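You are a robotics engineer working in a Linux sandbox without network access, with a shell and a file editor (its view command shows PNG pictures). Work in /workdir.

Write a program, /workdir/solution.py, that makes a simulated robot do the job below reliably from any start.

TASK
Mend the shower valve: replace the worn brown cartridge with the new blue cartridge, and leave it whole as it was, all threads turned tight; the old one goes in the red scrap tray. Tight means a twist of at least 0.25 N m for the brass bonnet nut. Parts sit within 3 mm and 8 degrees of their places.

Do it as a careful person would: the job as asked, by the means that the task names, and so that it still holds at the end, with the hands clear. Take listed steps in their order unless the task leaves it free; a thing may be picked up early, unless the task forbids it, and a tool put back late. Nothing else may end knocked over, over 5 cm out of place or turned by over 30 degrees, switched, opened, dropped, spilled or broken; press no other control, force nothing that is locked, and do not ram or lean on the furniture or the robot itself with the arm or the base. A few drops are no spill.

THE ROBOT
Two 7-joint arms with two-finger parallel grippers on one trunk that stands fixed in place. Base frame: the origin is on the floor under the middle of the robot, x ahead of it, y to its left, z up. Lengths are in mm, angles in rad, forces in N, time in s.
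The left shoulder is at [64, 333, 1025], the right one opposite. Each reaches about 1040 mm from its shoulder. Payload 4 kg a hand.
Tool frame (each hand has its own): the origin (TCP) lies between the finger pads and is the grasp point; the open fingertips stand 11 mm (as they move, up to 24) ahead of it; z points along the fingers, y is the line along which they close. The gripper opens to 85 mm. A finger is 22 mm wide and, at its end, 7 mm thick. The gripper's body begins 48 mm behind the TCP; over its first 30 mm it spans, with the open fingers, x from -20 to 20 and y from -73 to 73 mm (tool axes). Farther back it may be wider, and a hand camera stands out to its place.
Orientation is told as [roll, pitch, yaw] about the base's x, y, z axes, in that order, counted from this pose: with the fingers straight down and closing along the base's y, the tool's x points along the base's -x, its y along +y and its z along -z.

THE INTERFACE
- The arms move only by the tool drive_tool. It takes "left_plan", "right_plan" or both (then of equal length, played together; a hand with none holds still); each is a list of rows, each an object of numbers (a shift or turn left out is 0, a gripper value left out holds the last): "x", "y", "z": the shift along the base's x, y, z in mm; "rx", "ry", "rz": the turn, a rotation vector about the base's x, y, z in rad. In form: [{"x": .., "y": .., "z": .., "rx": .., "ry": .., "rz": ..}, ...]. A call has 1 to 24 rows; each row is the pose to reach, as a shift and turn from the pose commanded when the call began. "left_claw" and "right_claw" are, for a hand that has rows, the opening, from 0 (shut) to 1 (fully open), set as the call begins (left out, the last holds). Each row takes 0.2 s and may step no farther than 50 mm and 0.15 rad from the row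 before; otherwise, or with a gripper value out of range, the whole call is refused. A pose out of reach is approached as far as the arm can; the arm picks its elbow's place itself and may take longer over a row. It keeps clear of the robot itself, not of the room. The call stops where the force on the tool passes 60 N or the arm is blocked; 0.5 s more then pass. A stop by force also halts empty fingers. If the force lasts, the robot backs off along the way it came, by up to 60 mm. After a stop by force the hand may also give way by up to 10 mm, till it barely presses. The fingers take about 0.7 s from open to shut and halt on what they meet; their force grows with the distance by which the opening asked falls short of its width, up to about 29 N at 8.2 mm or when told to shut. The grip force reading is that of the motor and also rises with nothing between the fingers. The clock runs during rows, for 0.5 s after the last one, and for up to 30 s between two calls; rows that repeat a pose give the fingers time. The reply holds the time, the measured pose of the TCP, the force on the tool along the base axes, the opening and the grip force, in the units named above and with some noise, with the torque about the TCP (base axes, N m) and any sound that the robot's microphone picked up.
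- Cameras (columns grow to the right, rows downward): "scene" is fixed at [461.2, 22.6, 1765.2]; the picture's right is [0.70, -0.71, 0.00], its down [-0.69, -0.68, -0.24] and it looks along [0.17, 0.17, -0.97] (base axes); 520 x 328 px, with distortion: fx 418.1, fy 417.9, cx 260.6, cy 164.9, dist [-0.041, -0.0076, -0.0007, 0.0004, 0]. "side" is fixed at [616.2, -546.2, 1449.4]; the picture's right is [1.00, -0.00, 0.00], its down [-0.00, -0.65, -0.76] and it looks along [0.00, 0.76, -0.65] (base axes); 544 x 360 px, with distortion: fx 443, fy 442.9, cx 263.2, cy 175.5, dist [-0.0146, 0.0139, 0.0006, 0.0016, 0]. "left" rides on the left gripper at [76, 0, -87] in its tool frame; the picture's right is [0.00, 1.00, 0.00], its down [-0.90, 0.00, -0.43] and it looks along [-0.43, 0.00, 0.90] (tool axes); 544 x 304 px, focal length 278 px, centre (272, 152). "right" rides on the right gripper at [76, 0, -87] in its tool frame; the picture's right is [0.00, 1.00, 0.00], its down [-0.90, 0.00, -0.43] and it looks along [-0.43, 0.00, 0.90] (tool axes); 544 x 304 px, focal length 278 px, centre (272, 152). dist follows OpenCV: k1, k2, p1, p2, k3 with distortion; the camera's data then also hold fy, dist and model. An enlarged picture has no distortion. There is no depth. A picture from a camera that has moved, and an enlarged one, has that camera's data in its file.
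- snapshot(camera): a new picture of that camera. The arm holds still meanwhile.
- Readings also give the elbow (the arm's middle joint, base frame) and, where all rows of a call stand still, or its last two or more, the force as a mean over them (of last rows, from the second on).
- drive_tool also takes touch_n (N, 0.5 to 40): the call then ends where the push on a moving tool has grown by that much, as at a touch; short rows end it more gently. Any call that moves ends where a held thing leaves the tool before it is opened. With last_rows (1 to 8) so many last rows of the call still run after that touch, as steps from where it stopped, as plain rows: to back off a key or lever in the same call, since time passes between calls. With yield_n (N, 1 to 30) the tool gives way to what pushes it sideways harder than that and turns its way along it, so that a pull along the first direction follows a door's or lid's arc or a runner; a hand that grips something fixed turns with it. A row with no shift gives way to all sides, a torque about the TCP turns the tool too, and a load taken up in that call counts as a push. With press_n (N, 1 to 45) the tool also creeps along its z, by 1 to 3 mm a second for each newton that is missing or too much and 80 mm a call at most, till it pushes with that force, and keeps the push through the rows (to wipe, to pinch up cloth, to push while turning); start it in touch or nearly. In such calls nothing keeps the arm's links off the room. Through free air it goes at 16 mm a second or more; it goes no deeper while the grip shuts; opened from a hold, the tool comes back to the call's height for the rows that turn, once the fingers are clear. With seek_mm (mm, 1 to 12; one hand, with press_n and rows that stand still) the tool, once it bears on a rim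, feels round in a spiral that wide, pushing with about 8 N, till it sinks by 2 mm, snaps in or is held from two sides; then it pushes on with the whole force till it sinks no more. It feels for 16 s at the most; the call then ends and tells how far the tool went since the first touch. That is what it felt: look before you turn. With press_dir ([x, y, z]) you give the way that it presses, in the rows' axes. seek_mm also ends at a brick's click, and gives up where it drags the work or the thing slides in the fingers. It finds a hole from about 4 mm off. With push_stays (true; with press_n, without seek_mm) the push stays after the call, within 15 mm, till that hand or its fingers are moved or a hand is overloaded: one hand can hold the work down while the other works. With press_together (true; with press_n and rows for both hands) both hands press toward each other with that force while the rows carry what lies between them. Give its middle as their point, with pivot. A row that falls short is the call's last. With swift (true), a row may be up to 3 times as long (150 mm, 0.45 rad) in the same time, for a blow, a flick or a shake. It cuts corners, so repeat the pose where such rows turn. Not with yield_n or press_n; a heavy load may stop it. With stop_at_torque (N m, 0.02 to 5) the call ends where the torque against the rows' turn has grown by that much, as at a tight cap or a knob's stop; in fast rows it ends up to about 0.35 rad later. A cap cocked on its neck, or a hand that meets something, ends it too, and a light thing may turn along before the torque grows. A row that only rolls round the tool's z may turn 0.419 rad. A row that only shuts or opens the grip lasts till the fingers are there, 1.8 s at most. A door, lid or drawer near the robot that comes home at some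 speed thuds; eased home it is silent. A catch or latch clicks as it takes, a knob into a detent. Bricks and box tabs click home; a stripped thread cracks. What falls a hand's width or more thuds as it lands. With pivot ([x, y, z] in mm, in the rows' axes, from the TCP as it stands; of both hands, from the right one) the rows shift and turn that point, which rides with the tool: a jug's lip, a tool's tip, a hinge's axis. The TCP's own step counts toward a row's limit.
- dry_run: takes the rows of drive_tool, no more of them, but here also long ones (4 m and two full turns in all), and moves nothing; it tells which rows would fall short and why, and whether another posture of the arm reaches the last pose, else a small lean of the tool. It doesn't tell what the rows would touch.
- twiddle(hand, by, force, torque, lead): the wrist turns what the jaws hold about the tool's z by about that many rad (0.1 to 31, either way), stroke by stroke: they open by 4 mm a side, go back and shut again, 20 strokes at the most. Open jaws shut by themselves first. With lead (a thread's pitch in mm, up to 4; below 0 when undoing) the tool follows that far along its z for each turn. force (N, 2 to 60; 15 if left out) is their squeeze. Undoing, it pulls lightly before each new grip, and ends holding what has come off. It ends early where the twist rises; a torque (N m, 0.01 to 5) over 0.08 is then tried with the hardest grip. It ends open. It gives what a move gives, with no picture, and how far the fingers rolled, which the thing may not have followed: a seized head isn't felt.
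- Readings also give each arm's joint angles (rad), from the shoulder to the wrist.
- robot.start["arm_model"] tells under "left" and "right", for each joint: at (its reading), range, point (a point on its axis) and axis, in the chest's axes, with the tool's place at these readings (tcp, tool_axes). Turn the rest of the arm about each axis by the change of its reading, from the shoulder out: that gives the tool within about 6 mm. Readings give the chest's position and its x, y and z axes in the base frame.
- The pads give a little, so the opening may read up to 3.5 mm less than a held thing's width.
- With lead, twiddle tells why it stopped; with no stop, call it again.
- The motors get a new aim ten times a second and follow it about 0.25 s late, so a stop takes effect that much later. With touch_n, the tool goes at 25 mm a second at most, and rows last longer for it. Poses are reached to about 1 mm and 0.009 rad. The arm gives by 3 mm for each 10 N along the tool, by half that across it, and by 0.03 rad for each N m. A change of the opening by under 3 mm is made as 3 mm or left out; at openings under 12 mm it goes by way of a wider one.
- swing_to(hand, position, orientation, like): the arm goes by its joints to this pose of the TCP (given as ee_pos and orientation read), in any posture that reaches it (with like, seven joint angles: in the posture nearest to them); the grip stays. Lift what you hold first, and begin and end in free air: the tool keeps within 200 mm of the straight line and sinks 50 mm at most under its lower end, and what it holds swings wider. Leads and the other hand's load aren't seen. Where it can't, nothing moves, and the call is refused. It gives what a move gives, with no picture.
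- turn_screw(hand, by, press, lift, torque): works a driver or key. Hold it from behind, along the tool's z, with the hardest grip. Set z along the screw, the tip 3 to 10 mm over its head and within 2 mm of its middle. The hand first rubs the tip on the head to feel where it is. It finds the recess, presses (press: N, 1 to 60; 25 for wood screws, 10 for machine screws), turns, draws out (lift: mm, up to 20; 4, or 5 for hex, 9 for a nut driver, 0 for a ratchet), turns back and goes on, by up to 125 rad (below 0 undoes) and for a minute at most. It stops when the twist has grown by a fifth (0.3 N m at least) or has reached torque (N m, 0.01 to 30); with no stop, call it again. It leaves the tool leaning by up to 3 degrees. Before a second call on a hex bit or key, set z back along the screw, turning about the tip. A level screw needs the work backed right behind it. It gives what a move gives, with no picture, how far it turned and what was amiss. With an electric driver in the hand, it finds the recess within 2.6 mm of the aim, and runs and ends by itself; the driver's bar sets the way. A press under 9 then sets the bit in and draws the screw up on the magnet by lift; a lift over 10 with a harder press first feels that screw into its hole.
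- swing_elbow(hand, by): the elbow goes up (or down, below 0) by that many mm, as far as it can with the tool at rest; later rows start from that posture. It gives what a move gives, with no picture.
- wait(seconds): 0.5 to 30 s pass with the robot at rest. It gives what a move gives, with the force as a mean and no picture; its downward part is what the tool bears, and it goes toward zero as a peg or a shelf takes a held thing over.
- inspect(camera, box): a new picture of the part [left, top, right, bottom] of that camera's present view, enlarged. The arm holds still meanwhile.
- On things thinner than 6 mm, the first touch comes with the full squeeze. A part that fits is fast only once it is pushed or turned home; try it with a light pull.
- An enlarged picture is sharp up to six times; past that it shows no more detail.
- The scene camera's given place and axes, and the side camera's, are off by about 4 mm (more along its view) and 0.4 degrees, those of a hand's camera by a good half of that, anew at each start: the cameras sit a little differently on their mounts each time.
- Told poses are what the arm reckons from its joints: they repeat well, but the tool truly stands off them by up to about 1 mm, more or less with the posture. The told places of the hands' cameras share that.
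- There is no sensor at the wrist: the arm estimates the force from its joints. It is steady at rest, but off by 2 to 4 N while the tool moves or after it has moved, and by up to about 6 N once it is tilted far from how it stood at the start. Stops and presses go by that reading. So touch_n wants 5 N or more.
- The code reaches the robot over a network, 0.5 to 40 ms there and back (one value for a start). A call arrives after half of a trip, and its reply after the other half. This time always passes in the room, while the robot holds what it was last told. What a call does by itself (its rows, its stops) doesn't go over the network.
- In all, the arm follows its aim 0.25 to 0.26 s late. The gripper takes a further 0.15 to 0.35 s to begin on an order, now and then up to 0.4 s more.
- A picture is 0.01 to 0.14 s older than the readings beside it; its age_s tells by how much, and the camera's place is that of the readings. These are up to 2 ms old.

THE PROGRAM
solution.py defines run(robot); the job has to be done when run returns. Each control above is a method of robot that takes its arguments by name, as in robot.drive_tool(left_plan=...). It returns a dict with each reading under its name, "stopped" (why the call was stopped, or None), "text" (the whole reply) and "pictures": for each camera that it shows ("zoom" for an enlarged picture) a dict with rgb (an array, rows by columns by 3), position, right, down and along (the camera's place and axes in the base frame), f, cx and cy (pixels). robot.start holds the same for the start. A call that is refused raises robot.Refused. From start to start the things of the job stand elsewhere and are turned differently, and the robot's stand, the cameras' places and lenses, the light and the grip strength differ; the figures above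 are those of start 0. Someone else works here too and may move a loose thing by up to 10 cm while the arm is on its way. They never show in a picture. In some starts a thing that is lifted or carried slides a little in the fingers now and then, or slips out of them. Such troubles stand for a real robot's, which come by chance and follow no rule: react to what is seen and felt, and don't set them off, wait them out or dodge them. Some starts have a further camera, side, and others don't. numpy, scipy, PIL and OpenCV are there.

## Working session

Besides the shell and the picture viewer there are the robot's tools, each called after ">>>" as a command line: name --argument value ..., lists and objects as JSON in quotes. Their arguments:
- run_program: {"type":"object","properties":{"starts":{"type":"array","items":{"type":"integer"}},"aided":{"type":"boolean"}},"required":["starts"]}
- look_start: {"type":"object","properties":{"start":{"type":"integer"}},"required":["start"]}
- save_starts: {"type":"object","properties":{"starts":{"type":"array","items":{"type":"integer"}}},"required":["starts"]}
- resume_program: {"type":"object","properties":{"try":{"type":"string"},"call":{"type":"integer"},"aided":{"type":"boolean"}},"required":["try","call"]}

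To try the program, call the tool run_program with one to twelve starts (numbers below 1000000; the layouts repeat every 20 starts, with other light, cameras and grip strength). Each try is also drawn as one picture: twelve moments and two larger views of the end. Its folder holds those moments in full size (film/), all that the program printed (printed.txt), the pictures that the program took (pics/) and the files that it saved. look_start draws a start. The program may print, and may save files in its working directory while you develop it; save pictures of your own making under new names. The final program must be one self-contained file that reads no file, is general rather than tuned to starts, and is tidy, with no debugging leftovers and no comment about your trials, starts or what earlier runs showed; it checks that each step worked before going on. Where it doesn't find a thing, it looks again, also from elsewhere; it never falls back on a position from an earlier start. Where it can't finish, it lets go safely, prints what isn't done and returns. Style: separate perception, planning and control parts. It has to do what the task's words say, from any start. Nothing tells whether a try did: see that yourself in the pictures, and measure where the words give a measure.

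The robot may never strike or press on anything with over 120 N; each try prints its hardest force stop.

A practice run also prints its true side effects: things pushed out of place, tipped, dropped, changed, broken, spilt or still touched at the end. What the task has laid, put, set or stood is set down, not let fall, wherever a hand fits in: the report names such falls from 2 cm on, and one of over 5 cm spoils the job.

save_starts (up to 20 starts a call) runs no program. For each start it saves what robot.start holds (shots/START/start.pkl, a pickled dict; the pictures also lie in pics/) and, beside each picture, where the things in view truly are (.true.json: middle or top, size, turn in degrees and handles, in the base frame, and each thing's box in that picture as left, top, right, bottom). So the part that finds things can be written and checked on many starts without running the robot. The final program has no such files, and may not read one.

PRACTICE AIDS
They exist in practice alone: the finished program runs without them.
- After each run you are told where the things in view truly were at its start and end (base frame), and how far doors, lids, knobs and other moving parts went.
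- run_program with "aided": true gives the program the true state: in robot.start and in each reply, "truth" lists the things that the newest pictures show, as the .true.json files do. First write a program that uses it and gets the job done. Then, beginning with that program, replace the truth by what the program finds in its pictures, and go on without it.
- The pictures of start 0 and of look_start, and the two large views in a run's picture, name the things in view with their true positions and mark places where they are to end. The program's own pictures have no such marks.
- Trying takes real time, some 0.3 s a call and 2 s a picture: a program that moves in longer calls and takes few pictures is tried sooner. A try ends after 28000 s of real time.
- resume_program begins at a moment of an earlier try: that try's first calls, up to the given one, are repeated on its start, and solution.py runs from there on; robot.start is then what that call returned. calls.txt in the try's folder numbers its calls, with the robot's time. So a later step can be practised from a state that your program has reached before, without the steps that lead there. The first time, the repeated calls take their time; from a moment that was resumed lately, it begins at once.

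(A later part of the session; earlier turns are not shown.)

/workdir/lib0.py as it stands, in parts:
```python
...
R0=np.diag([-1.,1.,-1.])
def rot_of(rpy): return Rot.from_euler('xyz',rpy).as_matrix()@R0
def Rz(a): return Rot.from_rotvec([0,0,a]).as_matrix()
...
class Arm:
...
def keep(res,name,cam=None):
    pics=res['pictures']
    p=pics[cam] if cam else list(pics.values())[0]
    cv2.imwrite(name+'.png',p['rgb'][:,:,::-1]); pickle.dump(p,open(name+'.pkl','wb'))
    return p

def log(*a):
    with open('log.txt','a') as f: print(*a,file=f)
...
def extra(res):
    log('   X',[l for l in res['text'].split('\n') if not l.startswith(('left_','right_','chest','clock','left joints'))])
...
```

```bash
cd /workdir/runs/010*; cat log.txt | cut -c1-400;  tail -1 calls.txt
```

```text
  q [0.0, 0.967, -0.661, 1.094, 0.559, 1.251, 2.604] [404.1, 337.1, 1267.1] None
   fine 0 [0.  0.1 0.3]
tw 0.3 525.6 [645.4, 158.6, 849.1] [-0.002, -0.002, 2.445] F [-0.5, -0.3, 1.4] Tz -0.14 w 61.2 0.1 the twist at the wrist rose to the torque asked for
   X ['fingers rolled: 2.95', 'strokes: 3', 'stopped: the twist at the wrist rose to the torque asked for']
  q [0.218, 0.892, -0.141, 1.121, 0.124, 1.14, 0.337] [379.8, 264.1, 1289.9] None
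{'stopped': 'the twist at the wrist rose to the torque asked for', 'clock': 525.6, 'fingers rolled': 2.95, 'strokes': 3}
   T new blue cartridge [643.0, 160.0, 837.0] -94.0 0 [794.0, 880.0]
   T brass bonnet nut [645.0, 160.0, 832.0] 80.0 0 [818.0, 846.0]
tw 0.3 538.1 [645.5, 158.5, 849.3] [-0.002, -0.002, 2.436] F [-0.2, -0.1, 0.8] Tz 0.05 w 61.5 0.0 the twist at the wrist rose to the torque asked for
   X ['fingers rolled: 0.0', 'strokes: 2', 'stopped: the twist at the wrist rose to the torque asked for']
  q [0.216, 0.892, -0.145, 1.119, 0.126, 1.14, 0.346] [379.9, 265.1, 1289.9] None
{'stopped': 'the twist at the wrist rose to the torque asked for', 'clock': 538.1, 'fingers rolled': 0.0, 'strokes': 2}
   T new blue cartridge [643.0, 160.0, 837.0] -94.0 0 [794.0, 880.0]
   T brass bonnet nut [645.0, 160.0, 832.0] 81.0 0 [818.0, 846.0]
tw 0.45 551.2 [645.5, 158.4, 849.2] [0.0, -0.003, 2.307] F [0.1, -0.6, 2.5] Tz -0.09 w 61.5 0.1 the twist at the wrist rose to the torque asked for
   X ['fingers rolled: 0.017', 'strokes: 2', 'stopped: the twist at the wrist rose to the torque asked for']
  q [0.204, 0.895, -0.175, 1.115, 0.152, 1.145, 0.457] [381.9, 269.1, 1289.0] None
{'stopped': 'the twist at the wrist rose to the torque asked for', 'clock': 551.2, 'fingers rolled': 0.017, 'strokes': 2}
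   T new blue cartridge [643.0, 160.0, 837.0] -94.0 0 [794.0, 880.0]
   T brass bonnet nut [645.0, 160.0, 832.0] 74.0 0 [818.0, 846.0]
tw 0.6 588.8 [645.2, 158.7, 850.2] [0.0, -0.009, 2.793] F [1.0, -0.7, 0.9] Tz -0.11 w 61.2 0.1 the twist at the wrist rose to the torque asked for
   X ['fingers rolled: 2.635', 'strokes: 5', 'stopped: the twist at the wrist rose to the torque asked for']
  q [0.262, 0.89, -0.047, 1.108, 0.04, 1.152, 0.042] [376.7, 250.9, 1290.1] None
{'stopped': 'the twist at the wrist rose to the torque asked for', 'clock': 588.8, 'fingers rolled': 2.635, 'strokes': 5}
   T new blue cartridge [643.0, 160.0, 837.0] -94.0 0 [794.0, 880.0]
   T brass bonnet nut [645.0, 160.0, 832.0] 72.0 0 [818.0, 846.0]
tw 0.9 625.3 [646.1, 159.6, 852.6] [0.0, 0.005, 0.466] F [0.1, -0.7, 1.5] Tz -0.07 w 61.2 0.1 it turns too hard, or the strokes slip, at about 0.84 N m
   X ['fingers rolled: 5.288', 'strokes: 4', 'stopped: it turns too hard, or the strokes slip, at about 0.84 N m']
  q [0.033, 0.958, -0.569, 1.098, 0.485, 1.215, 2.105] [402.1, 325.0, 1270.3] None
{'stopped': 'it turns too hard, or the strokes slip, at about 0.84 N m', 'clock': 625.3, 'fingers rolled': 5.288, 'strokes': 4}
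   T new blue cartridge [643.0, 160.0, 837.0] -94.0 0 [794.0, 880.0]
   T brass bonnet nut [645.0, 160.0, 832.0] 70.0 0 [818.0, 846.0]
tw 1.5 658.6 [644.9, 157.8, 852.3] [-0.003, -0.002, 0.758] F [1.0, -0.1, 0.7] Tz -0.14 w 63.2 0.0 
   X ['fingers rolled: 6.004', 'strokes: 3']
  q [0.065, 0.935, -0.497, 1.115, 0.428, 1.183, 1.84] [397.0, 315.0, 1277.0] None
{'stopped': None, 'clock': 658.6, 'fingers rolled': 6.004, 'strokes': 3}
   T new blue cartridge [643.0, 160.0, 837.0] -94.0 0 [794.0, 880.0]
   T brass bonnet nut [645.0, 160.0, 832.0] 68.0 0 [818.0, 846.0]
tw 3 692.6 [644.4, 159.9, 853.6] [-0.007, -0.003, 1.044] F [0.3, 0.7, 0.7] Tz -0.23 w 62.7 0.1 
   X ['fingers rolled: 6.004', 'strokes: 3']
  q [0.087, 0.915, -0.429, 1.127, 0.372, 1.162, 1.588] [391.0, 306.9, 1283.0] None
{'stopped': None, 'clock': 692.6, 'fingers rolled': 6.004, 'strokes': 3}
   T new blue cartridge [643.0, 160.0, 837.0] -94.0 0 [794.0, 880.0]
   T brass bonnet nut [645.0, 160.0, 832.0] 67.0 0 [818.0, 846.0]
undo 707.8 [644.7, 160.1, 854.3] [-0.002, -0.002, 2.019] F [0.0, 0.0, 1.0] Tz -0.12 w 62.1 0.0 
   X ['fingers rolled: -0.995', 'strokes: 2']
   T new blue cartridge [643.0, 160.0, 837.0] -94.0 0 [794.0, 880.0]
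   T brass bonnet nut [645.0, 160.0, 832.0] 68.0 0 [818.0, 846.0]
undo 723.0 [644.3, 159.8, 854.5] [-0.007, -0.005, 3.013] F [1.0, 0.4, 1.8] Tz -0.06 w 62.1 0.2 
   X ['fingers rolled: -0.995', 'strokes: 2']
   T new blue cartridge [643.0, 160.0, 837.0] -94.0 0 [794.0, 880.0]
   T brass bonnet nut [645.0, 160.0, 832.0] 69.0 0 [818.0, 846.0]
250 723.0 s snapshot
```

```bash
cd /workdir; cat > util.py <<'EOF'
import pickle,json,glob,numpy as np,cv2
def start(i): return pickle.load(open(f'/workdir/shots/{i}/start.pkl','rb'))
def true(i):
    seen={}
    for f in glob.glob(f'/workdir/shots/{i}/pics/*.true.json'):
        for t in json.load(open(f))['things']: seen[t['name']]=t
    return seen
def proj(p,X):
    d=np.asarray(X,float)-p['position']; z=d@p['along']; x=d@p['right']/z; y=d@p['down']/z
    if 'dist' in p:
        k1,k2,p1,p2,k3=p['dist']; r2=x*x+y*y; g=1+r2*(k1+r2*(k2+r2*k3))
        x,y=x*g+2*p1*x*y+p2*(r2+2*x*x),y*g+p1*(r2+2*y*y)+2*p2*x*y
    return np.stack([p['cx']+p['f']*x,p['cy']+p.get('fy',p['f'])*y],-1)
EOF
python3 - <<'EOF'
from util import *
ims=[]
for i in range(20):
    s=start(i); t=true(i); c=np.array(t['chrome sleeve']['centre'])
    xs=c[0]+np.arange(520,-260,-2.); ys=c[1]+np.arange(480,-420,-2.)
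    X=np.stack(np.broadcast_arrays(xs[:,None],ys[None,:],740.),-1)
    p=s['pictures']['scene']; uv=proj(p,X).astype(np.float32)-0.5
    im=cv2.remap(p['rgb'],uv[...,0],uv[...,1],cv2.INTER_LINEAR)[:,:,::-1].copy()
    for k in range(-4,6):
        cv2.line(im,(0,260-50*k),(8,260-50*k),(0,255,0)); cv2.line(im,(240-50*k,389),(240-50*k,381),(0,255,0))
    cv2.circle(im,(int((c[1]+480-333)/2),int((c[0]+520-64)/2)),355,(255,255,0))
    cv2.putText(im,str(i),(12,25),0,0.8,(0,255,0),2); ims.append(im)
cv2.imwrite('tmp/s.jpg',cv2.resize(np.vstack([np.hstack(ims[r*5:r*5+5]) for r in range(4)]),None,fx=.85,fy=.85,interpolation=cv2.INTER_AREA),[1,90])
EOF
```

```text
(no output)
```

View /workdir/tmp/s.jpg

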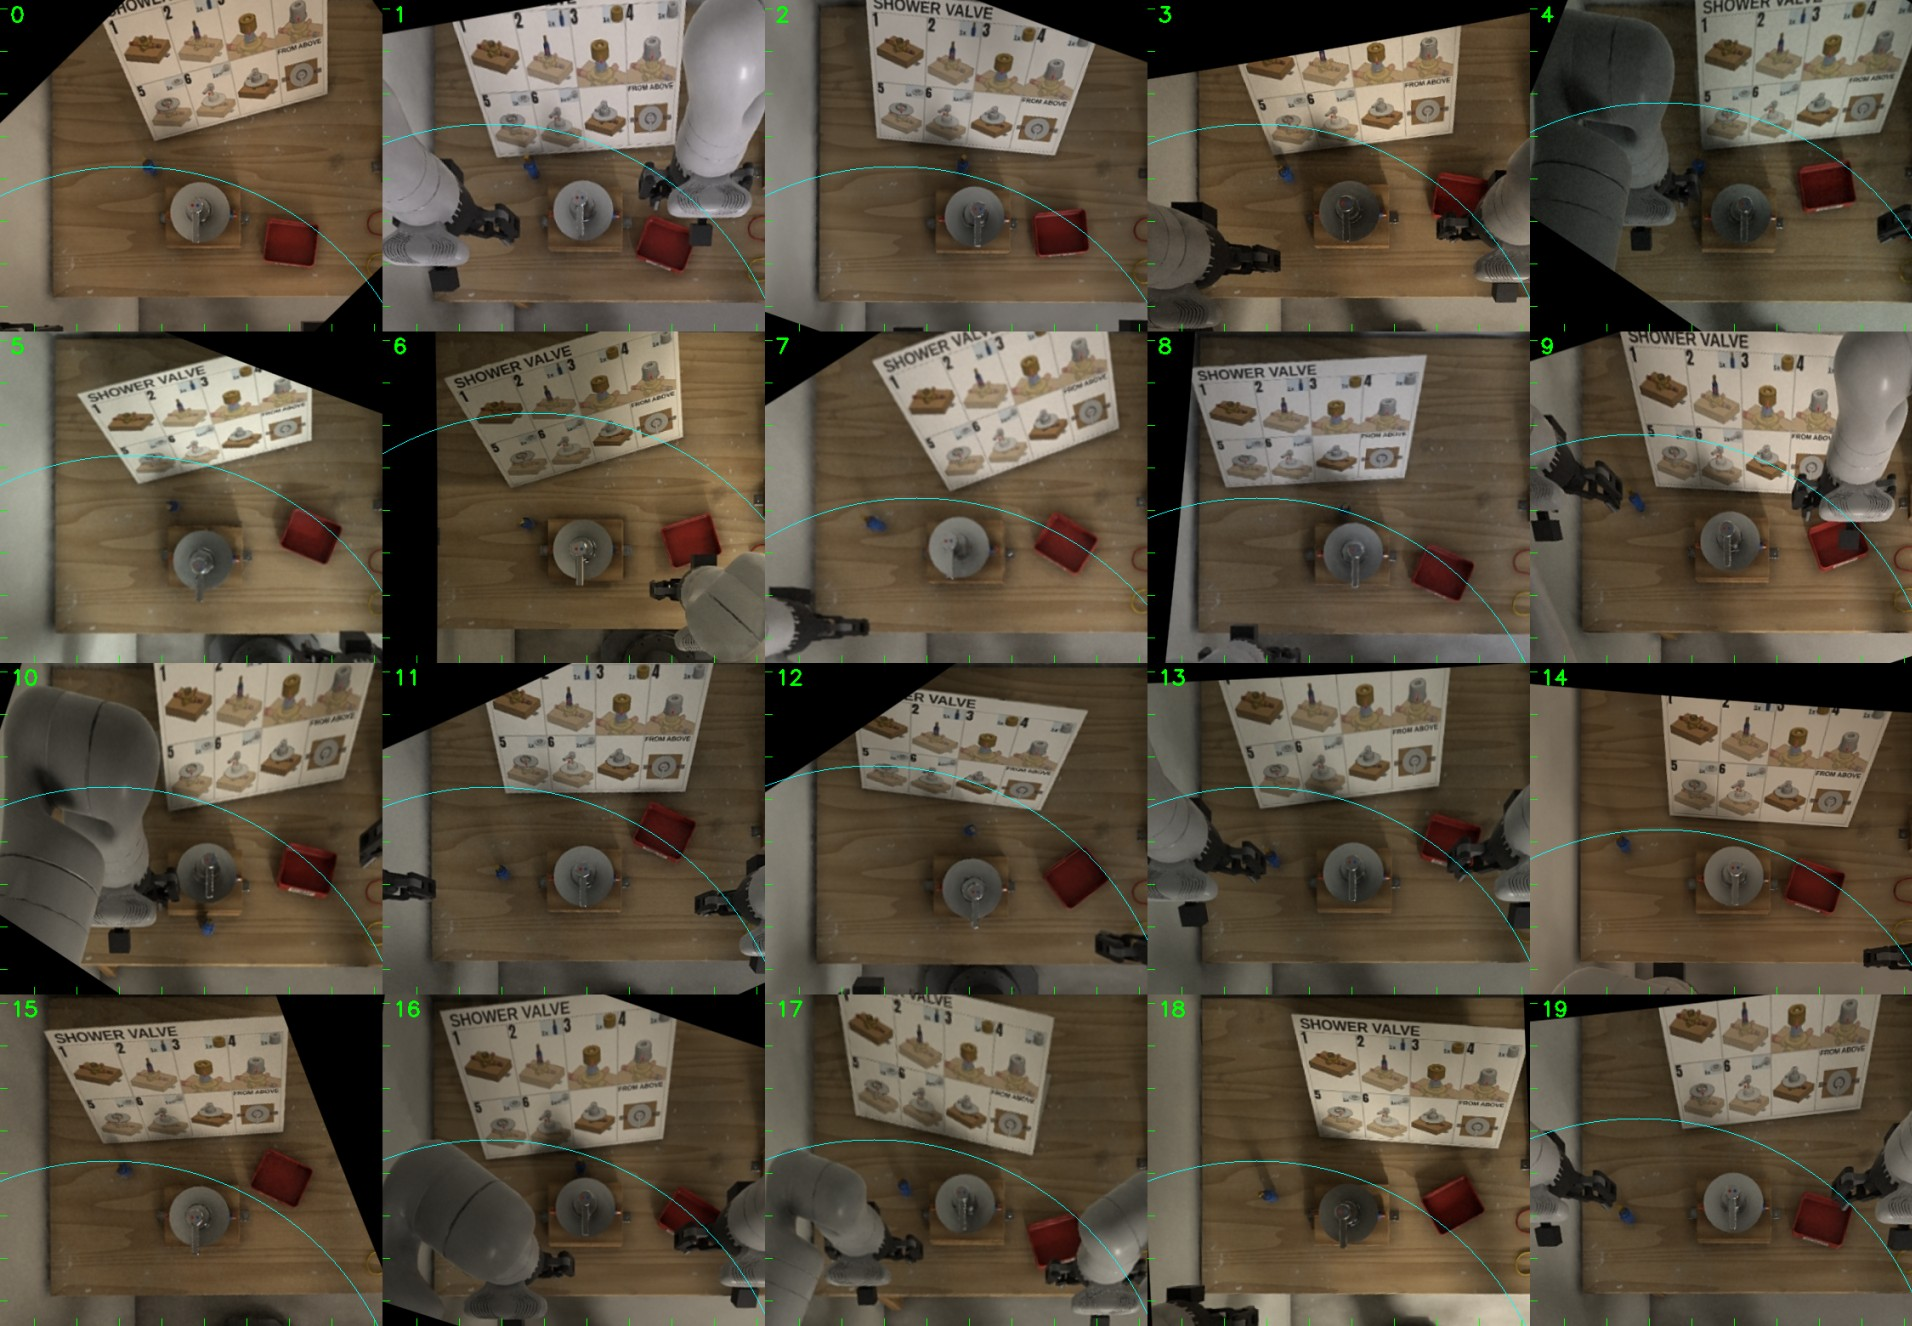

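```bash
cd /workdir; cat lib0.py > solution.py; cat >> solution.py <<'EOF'
K={}
def upd(robot,cam='left'):
    r=robot.snapshot(camera=cam); t=r['truth']
    for x in (t if isinstance(t,list) else t.get('things',[])):
        if 'centre' in x:
            n=x['name']
            if n in K and n!=K.get('held') and np.linalg.norm(np.array(K[n]['centre'])-x['centre'])>3: log('!! MOVED',n,K[n]['centre'],K[n]['yaw'],'->',x['centre'],x['yaw'],x['tilt'],'t',r['clock'])
            K[n]=x
    return r
def axis(n):
    x=K[n]; c=np.array(x['centre'],float); a=np.radians(x['yaw']-90)
    return c[:2]-{'lever handle':29.5,'new blue cartridge':1.7}.get(n,0)*np.array([np.cos(a),np.sin(a)])
def rel(robot,L,n,tag):
    r=upd(robot); x=K[n]; l=L.last
    Rt=rot_of(l['left_orientation'])
    log('   ',tag,n[-9:],'t',r['clock'],'rel',np.round(Rt.T@(np.array(x['centre'])-l['left_ee_pos'])),'dyaw',round((x['yaw']-np.degrees(l['left_orientation'][2]))%360),'tilt',x['tilt'],'w',l['left_grip_width'],(l['stopped'] or '')[:150])
    if l['stopped'] or l['left_grip_width']<3: extra(l); return False
    return True
def carry(robot,L,n,dz,w,to,zto,yaw,yaw2=None):
    for k in range(3):
        a=axis(n); L.go([*L.p[:2],940]); L.go([*a,940],Rz(yaw)@R0,claw=w); upd(robot)
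        if np.linalg.norm(axis(n)-a)<3: break
    if K[n]['tilt']>10: log('tipped',n,K[n]); return False
    a=axis(n); foot=K[n]['foot_top_z'][0]
    L.go([*a,foot+dz+30]); L.go([*a,foot+dz]); L.go(claw=0,hold=3); upd(robot); K['held']=n
    ok=rel(robot,L,n,'grip')
    if ok: L.go([*a,930]); ok=rel(robot,L,n,'lift')
    if ok: L.go([*to,930],None if yaw2 is None else Rz(yaw2)@R0); ok=rel(robot,L,n,'over')
    if ok: 
        L.go([*to,zto+dz+(60 if zto>750 else 12)]); ok=rel(robot,L,n,'low')
    if not ok:
        log('!! LOST',n); robot.wait(seconds=1); upd(robot,'scene');upd(robot,'side'); keep(upd(robot),'lost'); log(K[n]); L.go(claw=w); K['held']=None; return False
    L.go([*to,zto+dz-10],touch_n=6); L.go(claw=w,hold=2); upd(robot); K['held']=None; L.go([*to,900]); upd(robot); log('    put',K[n]['centre'],K[n]['tilt'])
    return True
def run(robot):
    L=Arm(robot,'left'); t=robot.start['truth']
    for x in (t if isinstance(t,list) else t.get('things',[])):
        if 'centre' in x: K[x['name']]=x
    V=axis('chrome sleeve'); b=axis('new blue cartridge')
    L.go([V[0]-30,V[1]+100,1000],Rz(-1.57)@R0)
    spots=[V+s for s in ([-125,255],[-140,120],[-140,-90],[15,260],[10,170],[-140,0]) if np.linalg.norm(V+s-b)>95]
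    todo=[('lever handle',25,.65,spots[2]+[15,0],856,-3.1416),('round trim plate',28,1,spots[0],814,-1.5708),('chrome sleeve',44,.9,spots[1],810,-1.5708)]
    def go(n,dz,w,to,z,y):
        for k in range(2):
            if carry(robot,L,n,dz,w,to,z,y): return True
        return False
    for n,dz,w,to,z,y in todo:
        if not go(n,dz,w,to,740,y): return
    n='new blue cartridge'; y=-(np.radians(-K[n]['yaw'])%(np.pi/2))-1.5708
    if np.linalg.norm(b-[64,333])<700: go(n,82,.4,b+[-5,5],740,y)
    for n,dz,w,to,z,y in todo[::-1]:
        if not go(n,dz,w,V,z,y): return
EOF
```

```text
(no output)
```

>>> run_program --starts '[1,2,3,4,5,6,7,8,9,10,11,12]' --aided true

```text
start 1: the program crashed; ended at 9 s after 9 calls; force stops 0; side effects: shower handle is still touched; picture: runs/011_start1/film.png
truly, at the start (base frame, mm): new blue cartridge middle [658.0, 234.0, 783.0], turned 172.0 degrees; chrome sleeve middle [545.0, 110.0, 833.0], turned -90.0 degrees; round trim plate middle [545.0, 110.0, 824.0], turned -90.0 degrees; lever handle middle [515.0, 110.0, 872.0], turned -90.0 degrees; shower scrap top [488.0, -77.0, 744.0], turned -110.0 degrees; red scrap tray middle [488.0, -77.0, 754.0], turned -110.0 degrees
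truly, at the end (base frame, mm): new blue cartridge middle [658.0, 234.0, 783.0], turned 172.0 degrees; chrome sleeve middle [545.0, 110.0, 833.0], turned -90.0 degrees; round trim plate middle [545.0, 110.0, 824.0], turned -90.0 degrees; lever handle middle [515.0, 112.0, 872.0], turned -95.0 degrees; shower scrap top [488.0, -77.0, 744.0], turned -110.0 degrees; red scrap tray middle [488.0, -77.0, 754.0], turned -110.0 degrees; valve leaflet middle [808.0, 118.0, 873.0], turned -86.0 degrees
Traceback (most recent call last):
  File "solution.py", line 113, in run
    if not go(n,dz,w,to,740,y): return
           ~~^^^^^^^^^^^^^^^^^
  File "solution.py", line 110, in go
    if carry(robot,L,n,dz,w,to,z,y): return True
       ~~~~~^^^^^^^^^^^^^^^^^^^^^^^
  File "solution.py", line 91, in carry
    ok=rel(robot,L,n,'grip')
  File "solution.py", line 81, in rel
    log('   ',tag,n[-9:],'t',r['clock'],'rel',np.round(Rt.T@(np.array(x['centre'])-l['left_ee_pos'])),'dyaw',round((x['yaw']-np.degrees(l['left_orientation'][2]))%360),'tilt',x['tilt'],'w',l['left_grip_width'],(l['stopped'] or '')[:150])
                             ~^^^^^^^^^
KeyError: 'clock'

start 2: the program crashed; ended at 10 s after 9 calls; force stops 0; side effects: shower handle is still touched; picture: runs/011_start2/film.png
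truly, at the start (base frame, mm): new blue cartridge middle [770.0, 185.0, 783.0], turned -131.0 degrees; chrome sleeve middle [645.0, 160.0, 833.0], turned -90.0 degrees; round trim plate middle [645.0, 160.0, 824.0], turned -90.0 degrees; lever handle middle [615.0, 160.0, 872.0], turned -90.0 degrees; shower scrap top [620.0, -45.0, 744.0], turned -84.0 degrees; red scrap tray middle [620.0, -45.0, 754.0], turned -84.0 degrees; yellow patch cord middle [535.0, -311.0, 743.0]
truly, at the end (base frame, mm): new blue cartridge middle [770.0, 185.0, 783.0], turned -131.0 degrees; chrome sleeve middle [645.0, 161.0, 833.0], turned -90.0 degrees; round trim plate middle [645.0, 161.0, 824.0], turned -90.0 degrees; lever handle middle [615.0, 160.0, 872.0], turned -90.0 degrees; shower scrap top [620.0, -45.0, 744.0], turned -84.0 degrees; red scrap tray middle [620.0, -45.0, 754.0], turned -84.0 degrees; valve leaflet middle [921.0, 165.0, 873.0], turned -95.0 degrees; yellow patch cord middle [535.0, -311.0, 743.0]
Traceback (most recent call last):
  File "solution.py", line 113, in run
    if not go(n,dz,w,to,740,y): return
           ~~^^^^^^^^^^^^^^^^^
  File "solution.py", line 110, in go
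    if carry(robot,L,n,dz,w,to,z,y): return True
       ~~~~~^^^^^^^^^^^^^^^^^^^^^^^
  File "solution.py", line 91, in carry
    ok=rel(robot,L,n,'grip')
  File "solution.py", line 81, in rel
    log('   ',tag,n[-9:],'t',r['clock'],'rel',np.round(Rt.T@(np.array(x['centre'])-l['left_ee_pos'])),'dyaw',round((x['yaw']-np.degrees(l['left_orientation'][2]))%360),'tilt',x['tilt'],'w',l['left_grip_width'],(l['stopped'] or '')[:150])
                             ~^^^^^^^^^
KeyError: 'clock'

start 3: the program crashed; ended at 10 s after 9 calls; force stops 0; side effects: shower handle is still touched; picture: runs/011_start3/film.png
truly, at the start (base frame, mm): new blue cartridge middle [640.0, 257.0, 783.0], turned 35.0 degrees; chrome sleeve middle [545.0, 110.0, 833.0], turned -90.0 degrees; round trim plate middle [545.0, 110.0, 824.0], turned -90.0 degrees; lever handle middle [515.0, 110.0, 872.0], turned -90.0 degrees; shower scrap top [586.0, -139.0, 744.0], turned -100.0 degrees; red scrap tray middle [586.0, -139.0, 754.0], turned -100.0 degrees; yellow patch cord middle [435.0, -361.0, 743.0]
truly, at the end (base frame, mm): new blue cartridge middle [640.0, 257.0, 783.0], turned 35.0 degrees; chrome sleeve middle [545.0, 110.0, 833.0], turned -90.0 degrees; round trim plate middle [545.0, 110.0, 824.0], turned -90.0 degrees; lever handle middle [515.0, 112.0, 872.0], turned -94.0 degrees; shower scrap top [586.0, -139.0, 744.0], turned -100.0 degrees; valve leaflet middle [812.0, 97.0, 873.0], turned -83.0 degrees; red scrap tray middle [586.0, -139.0, 754.0], turned -100.0 degrees; yellow patch cord middle [435.0, -361.0, 743.0]
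Traceback (most recent call last):
  File "solution.py", line 113, in run
    if not go(n,dz,w,to,740,y): return
           ~~^^^^^^^^^^^^^^^^^
  File "solution.py", line 110, in go
    if carry(robot,L,n,dz,w,to,z,y): return True
       ~~~~~^^^^^^^^^^^^^^^^^^^^^^^
  File "solution.py", line 91, in carry
    ok=rel(robot,L,n,'grip')
  File "solution.py", line 81, in rel
    log('   ',tag,n[-9:],'t',r['clock'],'rel',np.round(Rt.T@(np.array(x['centre'])-l['left_ee_pos'])),'dyaw',round((x['yaw']-np.degrees(l['left_orientation'][2]))%360),'tilt',x['tilt'],'w',l['left_grip_width'],(l['stopped'] or '')[:150])
                             ~^^^^^^^^^
KeyError: 'clock'

start 4: the program crashed; ended at 11 s after 9 calls; force stops 0; side effects: none; picture: runs/011_start4/film.png
truly, at the start (base frame, mm): new blue cartridge middle [618.0, 253.0, 783.0], turned 171.0 degrees; chrome sleeve middle [495.0, 160.0, 833.0], turned -90.0 degrees; round trim plate middle [495.0, 160.0, 824.0], turned -90.0 degrees; lever handle middle [465.0, 160.0, 872.0], turned -90.0 degrees; shower scrap top [576.0, -43.0, 744.0], turned -80.0 degrees
truly, at the end (base frame, mm): new blue cartridge middle [618.0, 253.0, 783.0], turned 171.0 degrees; chrome sleeve middle [495.0, 160.0, 833.0], turned -90.0 degrees; round trim plate middle [495.0, 160.0, 824.0], turned -90.0 degrees; lever handle middle [465.0, 160.0, 872.0], turned -90.0 degrees; shower scrap top [576.0, -43.0, 744.0], turned -80.0 degrees; red scrap tray middle [576.0, -43.0, 754.0], turned -80.0 degrees; valve leaflet middle [783.0, 46.0, 873.0], turned -84.0 degrees
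Traceback (most recent call last):
  File "solution.py", line 113, in run
    if not go(n,dz,w,to,740,y): return
           ~~^^^^^^^^^^^^^^^^^
  File "solution.py", line 110, in go
    if carry(robot,L,n,dz,w,to,z,y): return True
       ~~~~~^^^^^^^^^^^^^^^^^^^^^^^
  File "solution.py", line 91, in carry
    ok=rel(robot,L,n,'grip')
  File "solution.py", line 81, in rel
    log('   ',tag,n[-9:],'t',r['clock'],'rel',np.round(Rt.T@(np.array(x['centre'])-l['left_ee_pos'])),'dyaw',round((x['yaw']-np.degrees(l['left_orientation'][2]))%360),'tilt',x['tilt'],'w',l['left_grip_width'],(l['stopped'] or '')[:150])
                             ~^^^^^^^^^
KeyError: 'clock'

start 5: the program crashed; ended at 10 s after 9 calls; force stops 0; side effects: shower handle is still touched; picture: runs/011_start5/film.png
truly, at the start (base frame, mm): new blue cartridge middle [664.0, 235.0, 783.0], turned 142.0 degrees; chrome sleeve middle [545.0, 160.0, 833.0], turned -90.0 degrees; round trim plate middle [545.0, 160.0, 824.0], turned -90.0 degrees; lever handle middle [515.0, 160.0, 872.0], turned -90.0 degrees; shower scrap top [593.0, -83.0, 744.0], turned -113.0 degrees; red scrap tray middle [593.0, -83.0, 754.0], turned -113.0 degrees; yellow patch cord middle [435.0, -311.0, 743.0]; red patch cord middle [530.0, -311.0, 743.0]
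truly, at the end (base frame, mm): new blue cartridge middle [664.0, 235.0, 783.0], turned 142.0 degrees; chrome sleeve middle [545.0, 160.0, 833.0], turned -90.0 degrees; round trim plate middle [545.0, 160.0, 824.0], turned -90.0 degrees; lever handle middle [515.0, 160.0, 872.0], turned -90.0 degrees; shower scrap top [593.0, -83.0, 744.0], turned -113.0 degrees; red scrap tray middle [593.0, -83.0, 754.0], turned -113.0 degrees; valve leaflet middle [860.0, 140.0, 873.0], turned -76.0 degrees; yellow patch cord middle [435.0, -311.0, 743.0]; red patch cord middle [530.0, -311.0, 743.0]
Traceback (most recent call last):
  File "solution.py", line 113, in run
    if not go(n,dz,w,to,740,y): return
           ~~^^^^^^^^^^^^^^^^^
  File "solution.py", line 110, in go
    if carry(robot,L,n,dz,w,to,z,y): return True
       ~~~~~^^^^^^^^^^^^^^^^^^^^^^^
  File "solution.py", line 91, in carry
    ok=rel(robot,L,n,'grip')
  File "solution.py", line 81, in rel
    log('   ',tag,n[-9:],'t',r['clock'],'rel',np.round(Rt.T@(np.array(x['centre'])-l['left_ee_pos'])),'dyaw',round((x['yaw']-np.degrees(l['left_orientation'][2]))%360),'tilt',x['tilt'],'w',l['left_grip_width'],(l['stopped'] or '')[:150])
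                             ~^^^^^^^^^
KeyError: 'clock'

start 6: the program crashed; ended at 10 s after 9 calls; force stops 0; side effects: shower handle is still touched; picture: runs/011_start6/film.png
truly, at the start (base frame, mm): new blue cartridge middle [504.0, 342.0, 783.0], turned -63.0 degrees; chrome sleeve middle [445.0, 210.0, 833.0], turned -90.0 degrees; round trim plate middle [445.0, 210.0, 824.0], turned -90.0 degrees; lever handle middle [415.0, 210.0, 872.0], turned -90.0 degrees; shower scrap top [467.0, -33.0, 744.0], turned -72.0 degrees; red scrap tray middle [467.0, -33.0, 754.0], turned -72.0 degrees; yellow patch cord middle [335.0, -261.0, 743.0]; red patch cord middle [430.0, -261.0, 743.0]
truly, at the end (base frame, mm): new blue cartridge middle [504.0, 342.0, 783.0], turned -63.0 degrees; chrome sleeve middle [445.0, 210.0, 833.0], turned -90.0 degrees; round trim plate middle [445.0, 210.0, 824.0], turned -90.0 degrees; lever handle middle [415.0, 210.0, 872.0], turned -90.0 degrees; shower scrap top [467.0, -33.0, 744.0], turned -72.0 degrees; red scrap tray middle [467.0, -33.0, 754.0], turned -72.0 degrees; valve leaflet middle [743.0, 213.0, 873.0], turned -73.0 degrees; yellow patch cord middle [335.0, -261.0, 743.0]; red patch cord middle [430.0, -261.0, 743.0]
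Traceback (most recent call last):
  File "solution.py", line 113, in run
    if not go(n,dz,w,to,740,y): return
           ~~^^^^^^^^^^^^^^^^^
  File "solution.py", line 110, in go
    if carry(robot,L,n,dz,w,to,z,y): return True
       ~~~~~^^^^^^^^^^^^^^^^^^^^^^^
  File "solution.py", line 91, in carry
    ok=rel(robot,L,n,'grip')
  File "solution.py", line 81, in rel
    log('   ',tag,n[-9:],'t',r['clock'],'rel',np.round(Rt.T@(np.array(x['centre'])-l['left_ee_pos'])),'dyaw',round((x['yaw']-np.degrees(l['left_orientation'][2]))%360),'tilt',x['tilt'],'w',l['left_grip_width'],(l['stopped'] or '')[:150])
                             ~^^^^^^^^^
KeyError: 'clock'

start 7: the program crashed; ended at 10 s after 9 calls; force stops 0; side effects: shower handle is still touched; picture: runs/011_start7/film.png
truly, at the start (base frame, mm): new blue cartridge middle [707.0, 416.0, 783.0], turned -127.0 degrees; chrome sleeve middle [645.0, 210.0, 833.0], turned -90.0 degrees; round trim plate middle [645.0, 210.0, 824.0], turned -90.0 degrees; lever handle middle [615.0, 210.0, 872.0], turned -90.0 degrees; shower scrap top [664.0, -19.0, 744.0], turned -121.0 degrees
truly, at the end (base frame, mm): new blue cartridge middle [707.0, 416.0, 783.0], turned -127.0 degrees; chrome sleeve middle [645.0, 210.0, 833.0], turned -90.0 degrees; round trim plate middle [645.0, 210.0, 824.0], turned -90.0 degrees; lever handle middle [616.0, 212.0, 873.0], turned -94.0 degrees; shower scrap top [664.0, -19.0, 744.0], turned -121.0 degrees; red scrap tray middle [664.0, -19.0, 754.0], turned -121.0 degrees; valve leaflet middle [953.0, 89.0, 873.0], turned -70.0 degrees
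Traceback (most recent call last):
  File "solution.py", line 113, in run
    if not go(n,dz,w,to,740,y): return
           ~~^^^^^^^^^^^^^^^^^
  File "solution.py", line 110, in go
    if carry(robot,L,n,dz,w,to,z,y): return True
       ~~~~~^^^^^^^^^^^^^^^^^^^^^^^
  File "solution.py", line 91, in carry
    ok=rel(robot,L,n,'grip')
  File "solution.py", line 81, in rel
    log('   ',tag,n[-9:],'t',r['clock'],'rel',np.round(Rt.T@(np.array(x['centre'])-l['left_ee_pos'])),'dyaw',round((x['yaw']-np.degrees(l['left_orientation'][2]))%360),'tilt',x['tilt'],'w',l['left_grip_width'],(l['stopped'] or '')[:150])
                             ~^^^^^^^^^
KeyError: 'clock'

start 8: the program crashed; ended at 10 s after 9 calls; force stops 0; side effects: shower handle is still touched; picture: runs/011_start8/film.png
truly, at the start (base frame, mm): new blue cartridge middle [748.0, 127.0, 783.0], turned 91.0 degrees; chrome sleeve middle [645.0, 110.0, 833.0], turned -90.0 degrees; round trim plate middle [645.0, 110.0, 824.0], turned -90.0 degrees; lever handle middle [615.0, 110.0, 872.0], turned -90.0 degrees; shower scrap top [604.0, -102.0, 744.0], turned -113.0 degrees
truly, at the end (base frame, mm): new blue cartridge middle [748.0, 127.0, 783.0], turned 91.0 degrees; chrome sleeve middle [645.0, 110.0, 833.0], turned -90.0 degrees; round trim plate middle [645.0, 110.0, 824.0], turned -90.0 degrees; lever handle middle [615.0, 110.0, 872.0], turned -90.0 degrees; shower scrap top [604.0, -102.0, 744.0], turned -113.0 degrees; red scrap tray middle [604.0, -102.0, 754.0], turned -113.0 degrees; valve leaflet middle [912.0, 201.0, 873.0], turned -87.0 degrees
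Traceback (most recent call last):
  File "solution.py", line 113, in run
    if not go(n,dz,w,to,740,y): return
           ~~^^^^^^^^^^^^^^^^^
  File "solution.py", line 110, in go
    if carry(robot,L,n,dz,w,to,z,y): return True
       ~~~~~^^^^^^^^^^^^^^^^^^^^^^^
  File "solution.py", line 91, in carry
    ok=rel(robot,L,n,'grip')
  File "solution.py", line 81, in rel
    log('   ',tag,n[-9:],'t',r['clock'],'rel',np.round(Rt.T@(np.array(x['centre'])-l['left_ee_pos'])),'dyaw',round((x['yaw']-np.degrees(l['left_orientation'][2]))%360),'tilt',x['tilt'],'w',l['left_grip_width'],(l['stopped'] or '')[:150])
                             ~^^^^^^^^^
KeyError: 'clock'

start 9: the program crashed; ended at 10 s after 9 calls; force stops 0; side effects: shower handle is still touched; picture: runs/011_start9/film.png
truly, at the start (base frame, mm): new blue cartridge middle [603.0, 329.0, 783.0], turned -40.0 degrees; chrome sleeve middle [495.0, 110.0, 833.0], turned -90.0 degrees; round trim plate middle [495.0, 110.0, 824.0], turned -90.0 degrees; lever handle middle [465.0, 110.0, 872.0], turned -90.0 degrees; shower scrap top [515.0, -136.0, 744.0], turned -70.0 degrees; red scrap tray middle [515.0, -136.0, 754.0], turned -70.0 degrees; valve leaflet middle [737.0, 78.0, 873.0], turned -93.0 degrees; red patch cord middle [480.0, -361.0, 743.0]; yellow patch cord middle [385.0, -361.0, 743.0]
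truly, at the end (base frame, mm): new blue cartridge middle [603.0, 329.0, 783.0], turned -40.0 degrees; chrome sleeve middle [495.0, 110.0, 833.0], turned -90.0 degrees; round trim plate middle [495.0, 110.0, 824.0], turned -90.0 degrees; lever handle middle [465.0, 110.0, 872.0], turned -90.0 degrees; shower scrap top [515.0, -136.0, 744.0], turned -70.0 degrees; valve leaflet middle [737.0, 78.0, 873.0], turned -93.0 degrees; red scrap tray middle [515.0, -136.0, 754.0], turned -70.0 degrees; red patch cord middle [480.0, -361.0, 743.0]; yellow patch cord middle [385.0, -361.0, 743.0]
Traceback (most recent call last):
  File "solution.py", line 113, in run
    if not go(n,dz,w,to,740,y): return
           ~~^^^^^^^^^^^^^^^^^
  File "solution.py", line 110, in go
    if carry(robot,L,n,dz,w,to,z,y): return True
       ~~~~~^^^^^^^^^^^^^^^^^^^^^^^
  File "solution.py", line 91, in carry
    ok=rel(robot,L,n,'grip')
  File "solution.py", line 81, in rel
    log('   ',tag,n[-9:],'t',r['clock'],'rel',np.round(Rt.T@(np.array(x['centre'])-l['left_ee_pos'])),'dyaw',round((x['yaw']-np.degrees(l['left_orientation'][2]))%360),'tilt',x['tilt'],'w',l['left_grip_width'],(l['stopped'] or '')[:150])
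                             ~^^^^^^^^^
KeyError: 'clock'

start 10: the program crashed; ended at 10 s after 9 calls; force stops 0; side effects: shower handle is still touched; picture: runs/011_start10/film.png
truly, at the start (base frame, mm): new blue cartridge middle [438.0, 102.0, 783.0], turned -58.0 degrees; chrome sleeve middle [545.0, 110.0, 833.0], turned -90.0 degrees; round trim plate middle [545.0, 110.0, 824.0], turned -90.0 degrees; lever handle middle [515.0, 110.0, 872.0], turned -90.0 degrees; shower scrap top [576.0, -128.0, 744.0], turned -102.0 degrees; red scrap tray middle [576.0, -128.0, 754.0], turned -102.0 degrees
truly, at the end (base frame, mm): new blue cartridge middle [438.0, 102.0, 783.0], turned -58.0 degrees; chrome sleeve middle [545.0, 110.0, 833.0], turned -90.0 degrees; round trim plate middle [545.0, 110.0, 824.0], turned -90.0 degrees; lever handle middle [515.0, 110.0, 872.0], turned -91.0 degrees; shower scrap top [576.0, -128.0, 744.0], turned -102.0 degrees; red scrap tray middle [576.0, -128.0, 754.0], turned -102.0 degrees; valve leaflet middle [853.0, 6.0, 873.0], turned -79.0 degrees
Traceback (most recent call last):
  File "solution.py", line 113, in run
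    if not go(n,dz,w,to,740,y): return
           ~~^^^^^^^^^^^^^^^^^
  File "solution.py", line 110, in go
    if carry(robot,L,n,dz,w,to,z,y): return True
       ~~~~~^^^^^^^^^^^^^^^^^^^^^^^
  File "solution.py", line 91, in carry
    ok=rel(robot,L,n,'grip')
  File "solution.py", line 81, in rel
    log('   ',tag,n[-9:],'t',r['clock'],'rel',np.round(Rt.T@(np.array(x['centre'])-l['left_ee_pos'])),'dyaw',round((x['yaw']-np.degrees(l['left_orientation'][2]))%360),'tilt',x['tilt'],'w',l['left_grip_width'],(l['stopped'] or '')[:150])
                             ~^^^^^^^^^
KeyError: 'clock'

start 11: the program crashed; ended at 10 s after 9 calls; force stops 0; side effects: shower handle is still touched; picture: runs/011_start11/film.png
truly, at the start (base frame, mm): new blue cartridge middle [561.0, 297.0, 783.0], turned -128.0 degrees; chrome sleeve middle [545.0, 110.0, 833.0], turned -90.0 degrees; round trim plate middle [545.0, 110.0, 824.0], turned -90.0 degrees; lever handle middle [515.0, 110.0, 872.0], turned -90.0 degrees; shower scrap top [658.0, -75.0, 744.0], turned -115.0 degrees; red scrap tray middle [658.0, -75.0, 754.0], turned -115.0 degrees; yellow patch cord middle [435.0, -361.0, 743.0]; red patch cord middle [530.0, -361.0, 743.0]
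truly, at the end (base frame, mm): new blue cartridge middle [561.0, 297.0, 783.0], turned -128.0 degrees; chrome sleeve middle [545.0, 110.0, 833.0], turned -90.0 degrees; round trim plate middle [545.0, 110.0, 824.0], turned -90.0 degrees; lever handle middle [515.0, 110.0, 872.0], turned -90.0 degrees; shower scrap top [658.0, -75.0, 744.0], turned -115.0 degrees; red scrap tray middle [658.0, -75.0, 754.0], turned -115.0 degrees; valve leaflet middle [851.0, 85.0, 873.0], turned -89.0 degrees; yellow patch cord middle [435.0, -361.0, 743.0]; red patch cord middle [530.0, -361.0, 743.0]
Traceback (most recent call last):
  File "solution.py", line 113, in run
    if not go(n,dz,w,to,740,y): return
           ~~^^^^^^^^^^^^^^^^^
  File "solution.py", line 110, in go
    if carry(robot,L,n,dz,w,to,z,y): return True
       ~~~~~^^^^^^^^^^^^^^^^^^^^^^^
  File "solution.py", line 91, in carry
    ok=rel(robot,L,n,'grip')
  File "solution.py", line 81, in rel
    log('   ',tag,n[-9:],'t',r['clock'],'rel',np.round(Rt.T@(np.array(x['centre'])-l['left_ee_pos'])),'dyaw',round((x['yaw']-np.degrees(l['left_orientation'][2]))%360),'tilt',x['tilt'],'w',l['left_grip_width'],(l['stopped'] or '')[:150])
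                             ~^^^^^^^^^
KeyError: 'clock'

start 12: the program crashed; ended at 16 s after 9 calls; force stops 0; side effects: shower handle is still touched; picture: runs/011_start12/film.png
truly, at the start (base frame, mm): new blue cartridge middle [624.0, 112.0, 783.0], turned -154.0 degrees; chrome sleeve middle [495.0, 110.0, 833.0], turned -90.0 degrees; round trim plate middle [495.0, 110.0, 824.0], turned -90.0 degrees; lever handle middle [465.0, 110.0, 872.0], turned -90.0 degrees; shower scrap top [517.0, -134.0, 744.0], turned -53.0 degrees; red scrap tray middle [517.0, -134.0, 754.0], turned -53.0 degrees
truly, at the end (base frame, mm): new blue cartridge middle [624.0, 112.0, 783.0], turned -154.0 degrees; chrome sleeve middle [495.0, 110.0, 833.0], turned -90.0 degrees; round trim plate middle [495.0, 110.0, 824.0], turned -90.0 degrees; lever handle middle [465.0, 110.0, 872.0], turned -90.0 degrees; shower scrap top [517.0, -134.0, 744.0], turned -53.0 degrees; red scrap tray middle [517.0, -134.0, 754.0], turned -53.0 degrees; valve leaflet middle [794.0, 141.0, 873.0], turned -97.0 degrees
Traceback (most recent call last):
  File "solution.py", line 113, in run
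    if not go(n,dz,w,to,740,y): return
           ~~^^^^^^^^^^^^^^^^^
  File "solution.py", line 110, in go
    if carry(robot,L,n,dz,w,to,z,y): return True
       ~~~~~^^^^^^^^^^^^^^^^^^^^^^^
  File "solution.py", line 91, in carry
    ok=rel(robot,L,n,'grip')
  File "solution.py", line 81, in rel
    log('   ',tag,n[-9:],'t',r['clock'],'rel',np.round(Rt.T@(np.array(x['centre'])-l['left_ee_pos'])),'dyaw',round((x['yaw']-np.degrees(l['left_orientation'][2]))%360),'tilt',x['tilt'],'w',l['left_grip_width'],(l['stopped'] or '')[:150])
                             ~^^^^^^^^^
KeyError: 'clock'
```

```bash
cd /workdir; sed -i "s/r\['clock'\]/0/g; s/^def run(robot):/def run(robot):\n    try: run2(robot)\n    except Exception:\n        import traceback; log(traceback.format_exc())\ndef run2(robot):/" solution.py; sed -i "s/'t',0,'rel'/'t',l['clock'],'rel'/" solution.py
```

```text
(no output)
```

>>> run_program --starts '[1]' --aided true

```text
start 1: the program ran to its end; ended at 38 s after 46 calls; force stops 0; side effects: shower handle is still touched; picture: runs/012_start1/film.png
truly, at the start (base frame, mm): new blue cartridge middle [658.0, 234.0, 783.0], turned 172.0 degrees; chrome sleeve middle [545.0, 110.0, 833.0], turned -90.0 degrees; round trim plate middle [545.0, 110.0, 824.0], turned -90.0 degrees; lever handle middle [515.0, 110.0, 872.0], turned -90.0 degrees; shower scrap top [488.0, -77.0, 744.0], turned -110.0 degrees; red scrap tray middle [488.0, -77.0, 754.0], turned -110.0 degrees
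truly, at the end (base frame, mm): new blue cartridge middle [658.0, 234.0, 783.0], turned 172.0 degrees; chrome sleeve middle [545.0, 110.0, 833.0], turned -90.0 degrees; round trim plate middle [545.0, 110.0, 824.0], turned -90.0 degrees; brass bonnet nut middle [545.0, 110.0, 832.0], turned -90.0 degrees; worn brown cartridge middle [543.0, 110.0, 837.0], turned -90.0 degrees; shower scrap top [488.0, -77.0, 744.0], turned -110.0 degrees; red scrap tray middle [488.0, -77.0, 754.0], turned -110.0 degrees; valve leaflet middle [808.0, 118.0, 873.0], turned -86.0 degrees
```

```bash
cd /workdir; cat runs/012_start1/log.txt | cut -c1-200
```

```text
    grip er handle t 9.0 rel [ 25. -16.   8.] dyaw 304 tilt 2 w 31.7 
    lift er handle t 9.9 rel [ 24. -16.   8.] dyaw 304 tilt 2 w 31.2 
    over er handle t 11.1 rel [ 24. -16.   8.] dyaw 304 tilt 2 w 31.2 
    low er handle t 13.4 rel [ 24. -16.   8.] dyaw 304 tilt 2 w 31.2 
!! MOVED lever handle [-20.0, 109.0, 168.0] 99.0 -> [-35.0, 110.0, 155.0] 115.0 179 t 0
    put [-35.0, 110.0, 155.0] 179
    grip rim plate t 25.1 rel [  3.  15. 116.] dyaw 337 tilt 0 w 0.0 
   X ['hardest press of base, trunk or arm so far: 63 N', 'stops so far: 3']
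!! LOST round trim plate
{'name': 'round trim plate', 'centre': [545.0, 110.0, 824.0], 'size': [126.0, 126.0, 20.0], 'yaw': -90.0, 'tilt': 0, 'foot_top_z': [814.0, 834.0]}
    grip rim plate t 34.4 rel [  4.  15. 116.] dyaw 337 tilt 0 w 0.0 
   X ['hardest press of base, trunk or arm so far: 63 N', 'stops so far: 3']
!! LOST round trim plate
{'name': 'round trim plate', 'centre': [545.0, 110.0, 824.0], 'size': [126.0, 126.0, 20.0], 'yaw': -90.0, 'tilt': 0, 'foot_top_z': [814.0, 834.0]}
```

```bash
cd /workdir; python3 - <<'EOF'
from util import *
for i in range(20):
    s=start(i); print(i,s['left_joint angles'],s['left_elbow'],s['left_orientation'][2],'|',s['right_joint angles'][6],s['right_elbow'])
im=cv2.imread('runs/012_start1/film.png')
cv2.imwrite('tmp/s.jpg',im[:600],[1,85])
EOF
```

```text
0 [0.941, 0.131, 1.208, 1.424, -0.124, 1.669, -2.889] [103.9, 286.0, 1440.9] -0.002 | 2.405 [145.1, -259.0, 1431.0]
1 [-0.447, 0.145, -0.838, 1.522, 0.108, 1.522, 2.749] [106.9, 361.1, 1442.0] 0.0 | 2.452 [216.1, -277.8, 1412.0]
2 [1.868, -0.305, 1.292, 1.513, 0.298, 1.71, 2.597] [104.9, 442.1, 1428.0] -0.002 | 2.363 [164.2, -255.9, 1426.1]
3 [-0.496, 0.19, -0.977, 1.363, 0.159, 1.67, 2.683] [122.2, 373.0, 1439.0] 0.0 | 2.51 [196.1, -305.9, 1422.1]
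4 [-0.546, 0.209, -0.703, 1.517, 0.138, 1.464, 2.985] [128.0, 379.0, 1437.0] -0.002 | 2.414 [143.9, -262.9, 1432.1]
5 [1.101, 0.328, 1.618, 1.504, -0.328, 1.649, -2.648] [135.0, 209.0, 1420.9] 0.0 | 2.457 [214.0, -280.1, 1413.2]
6 [0.298, 0.25, 0.77, 1.347, -0.173, 1.613, -2.693] [165.9, 304.8, 1431.0] 0.0 | 2.327 [171.0, -224.8, 1417.0]
7 [-0.733, 0.422, -1.072, 1.492, 0.372, 1.445, 2.794] [179.1, 447.9, 1411.0] 0.0 | 2.421 [141.2, -268.1, 1433.1]
8 [-0.202, 0.262, -0.417, 1.506, 0.106, 1.393, 2.922] [162.7, 357.1, 1431.9] -0.002 | 2.499 [113.0, -298.0, 1441.2]
9 [0.991, 0.342, 1.311, 1.531, -0.332, 1.524, -2.819] [149.0, 212.0, 1419.0] -0.002 | 2.463 [214.0, -285.1, 1414.0]
10 [0.031, 0.058, -0.216, 1.578, 0.012, 1.506, 2.892] [83.2, 335.0, 1445.0] 0.002 | 2.512 [190.0, -321.2, 1424.9]
11 [0.71, 0.347, 1.218, 1.438, -0.325, 1.58, -2.658] [178.9, 239.9, 1417.9] 0.0 | 2.494 [194.9, -325.1, 1423.0]
12 [0.058, 0.01, -0.127, 1.478, 0.002, 1.651, 2.957] [64.0, 335.2, 1446.0] 0.0 | 2.499 [201.0, -295.0, 1420.0]
13 [-0.433, 0.276, -0.709, 1.447, 0.18, 1.484, 2.869] [158.0, 383.2, 1430.9] 0.0 | 2.498 [201.0, -292.0, 1419.1]
14 [-0.286, 0.079, -0.574, 1.422, 0.044, 1.653, 2.859] [85.9, 344.0, 1445.0] -0.002 | 2.478 [208.0, -285.1, 1416.2]
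15 [-0.079, 0.124, -0.438, 1.382, 0.052, 1.646, 2.787] [109.0, 339.9, 1443.0] 0.002 | 2.48 [207.0, -284.0, 1416.2]
16 [-0.452, 0.316, -1.11, 1.463, 0.281, 1.536, 2.496] [169.0, 393.1, 1427.1] -0.002 | 2.498 [203.1, -281.1, 1416.9]
17 [0.009, 0.129, -0.347, 1.503, 0.044, 1.518, 2.787] [111.8, 335.1, 1442.0] -0.001 | 2.532 [103.0, -305.9, 1443.0]
18 [-0.11, 0.274, -0.34, 1.468, 0.091, 1.414, 2.908] [171.0, 348.0, 1429.8] 0.0 | 2.421 [142.1, -263.9, 1431.9]
19 [0.572, 0.284, 0.845, 1.573, -0.215, 1.382, -2.848] [167.0, 270.1, 1426.9] 0.0 | 2.485 [201.1, -307.0, 1421.1]
```

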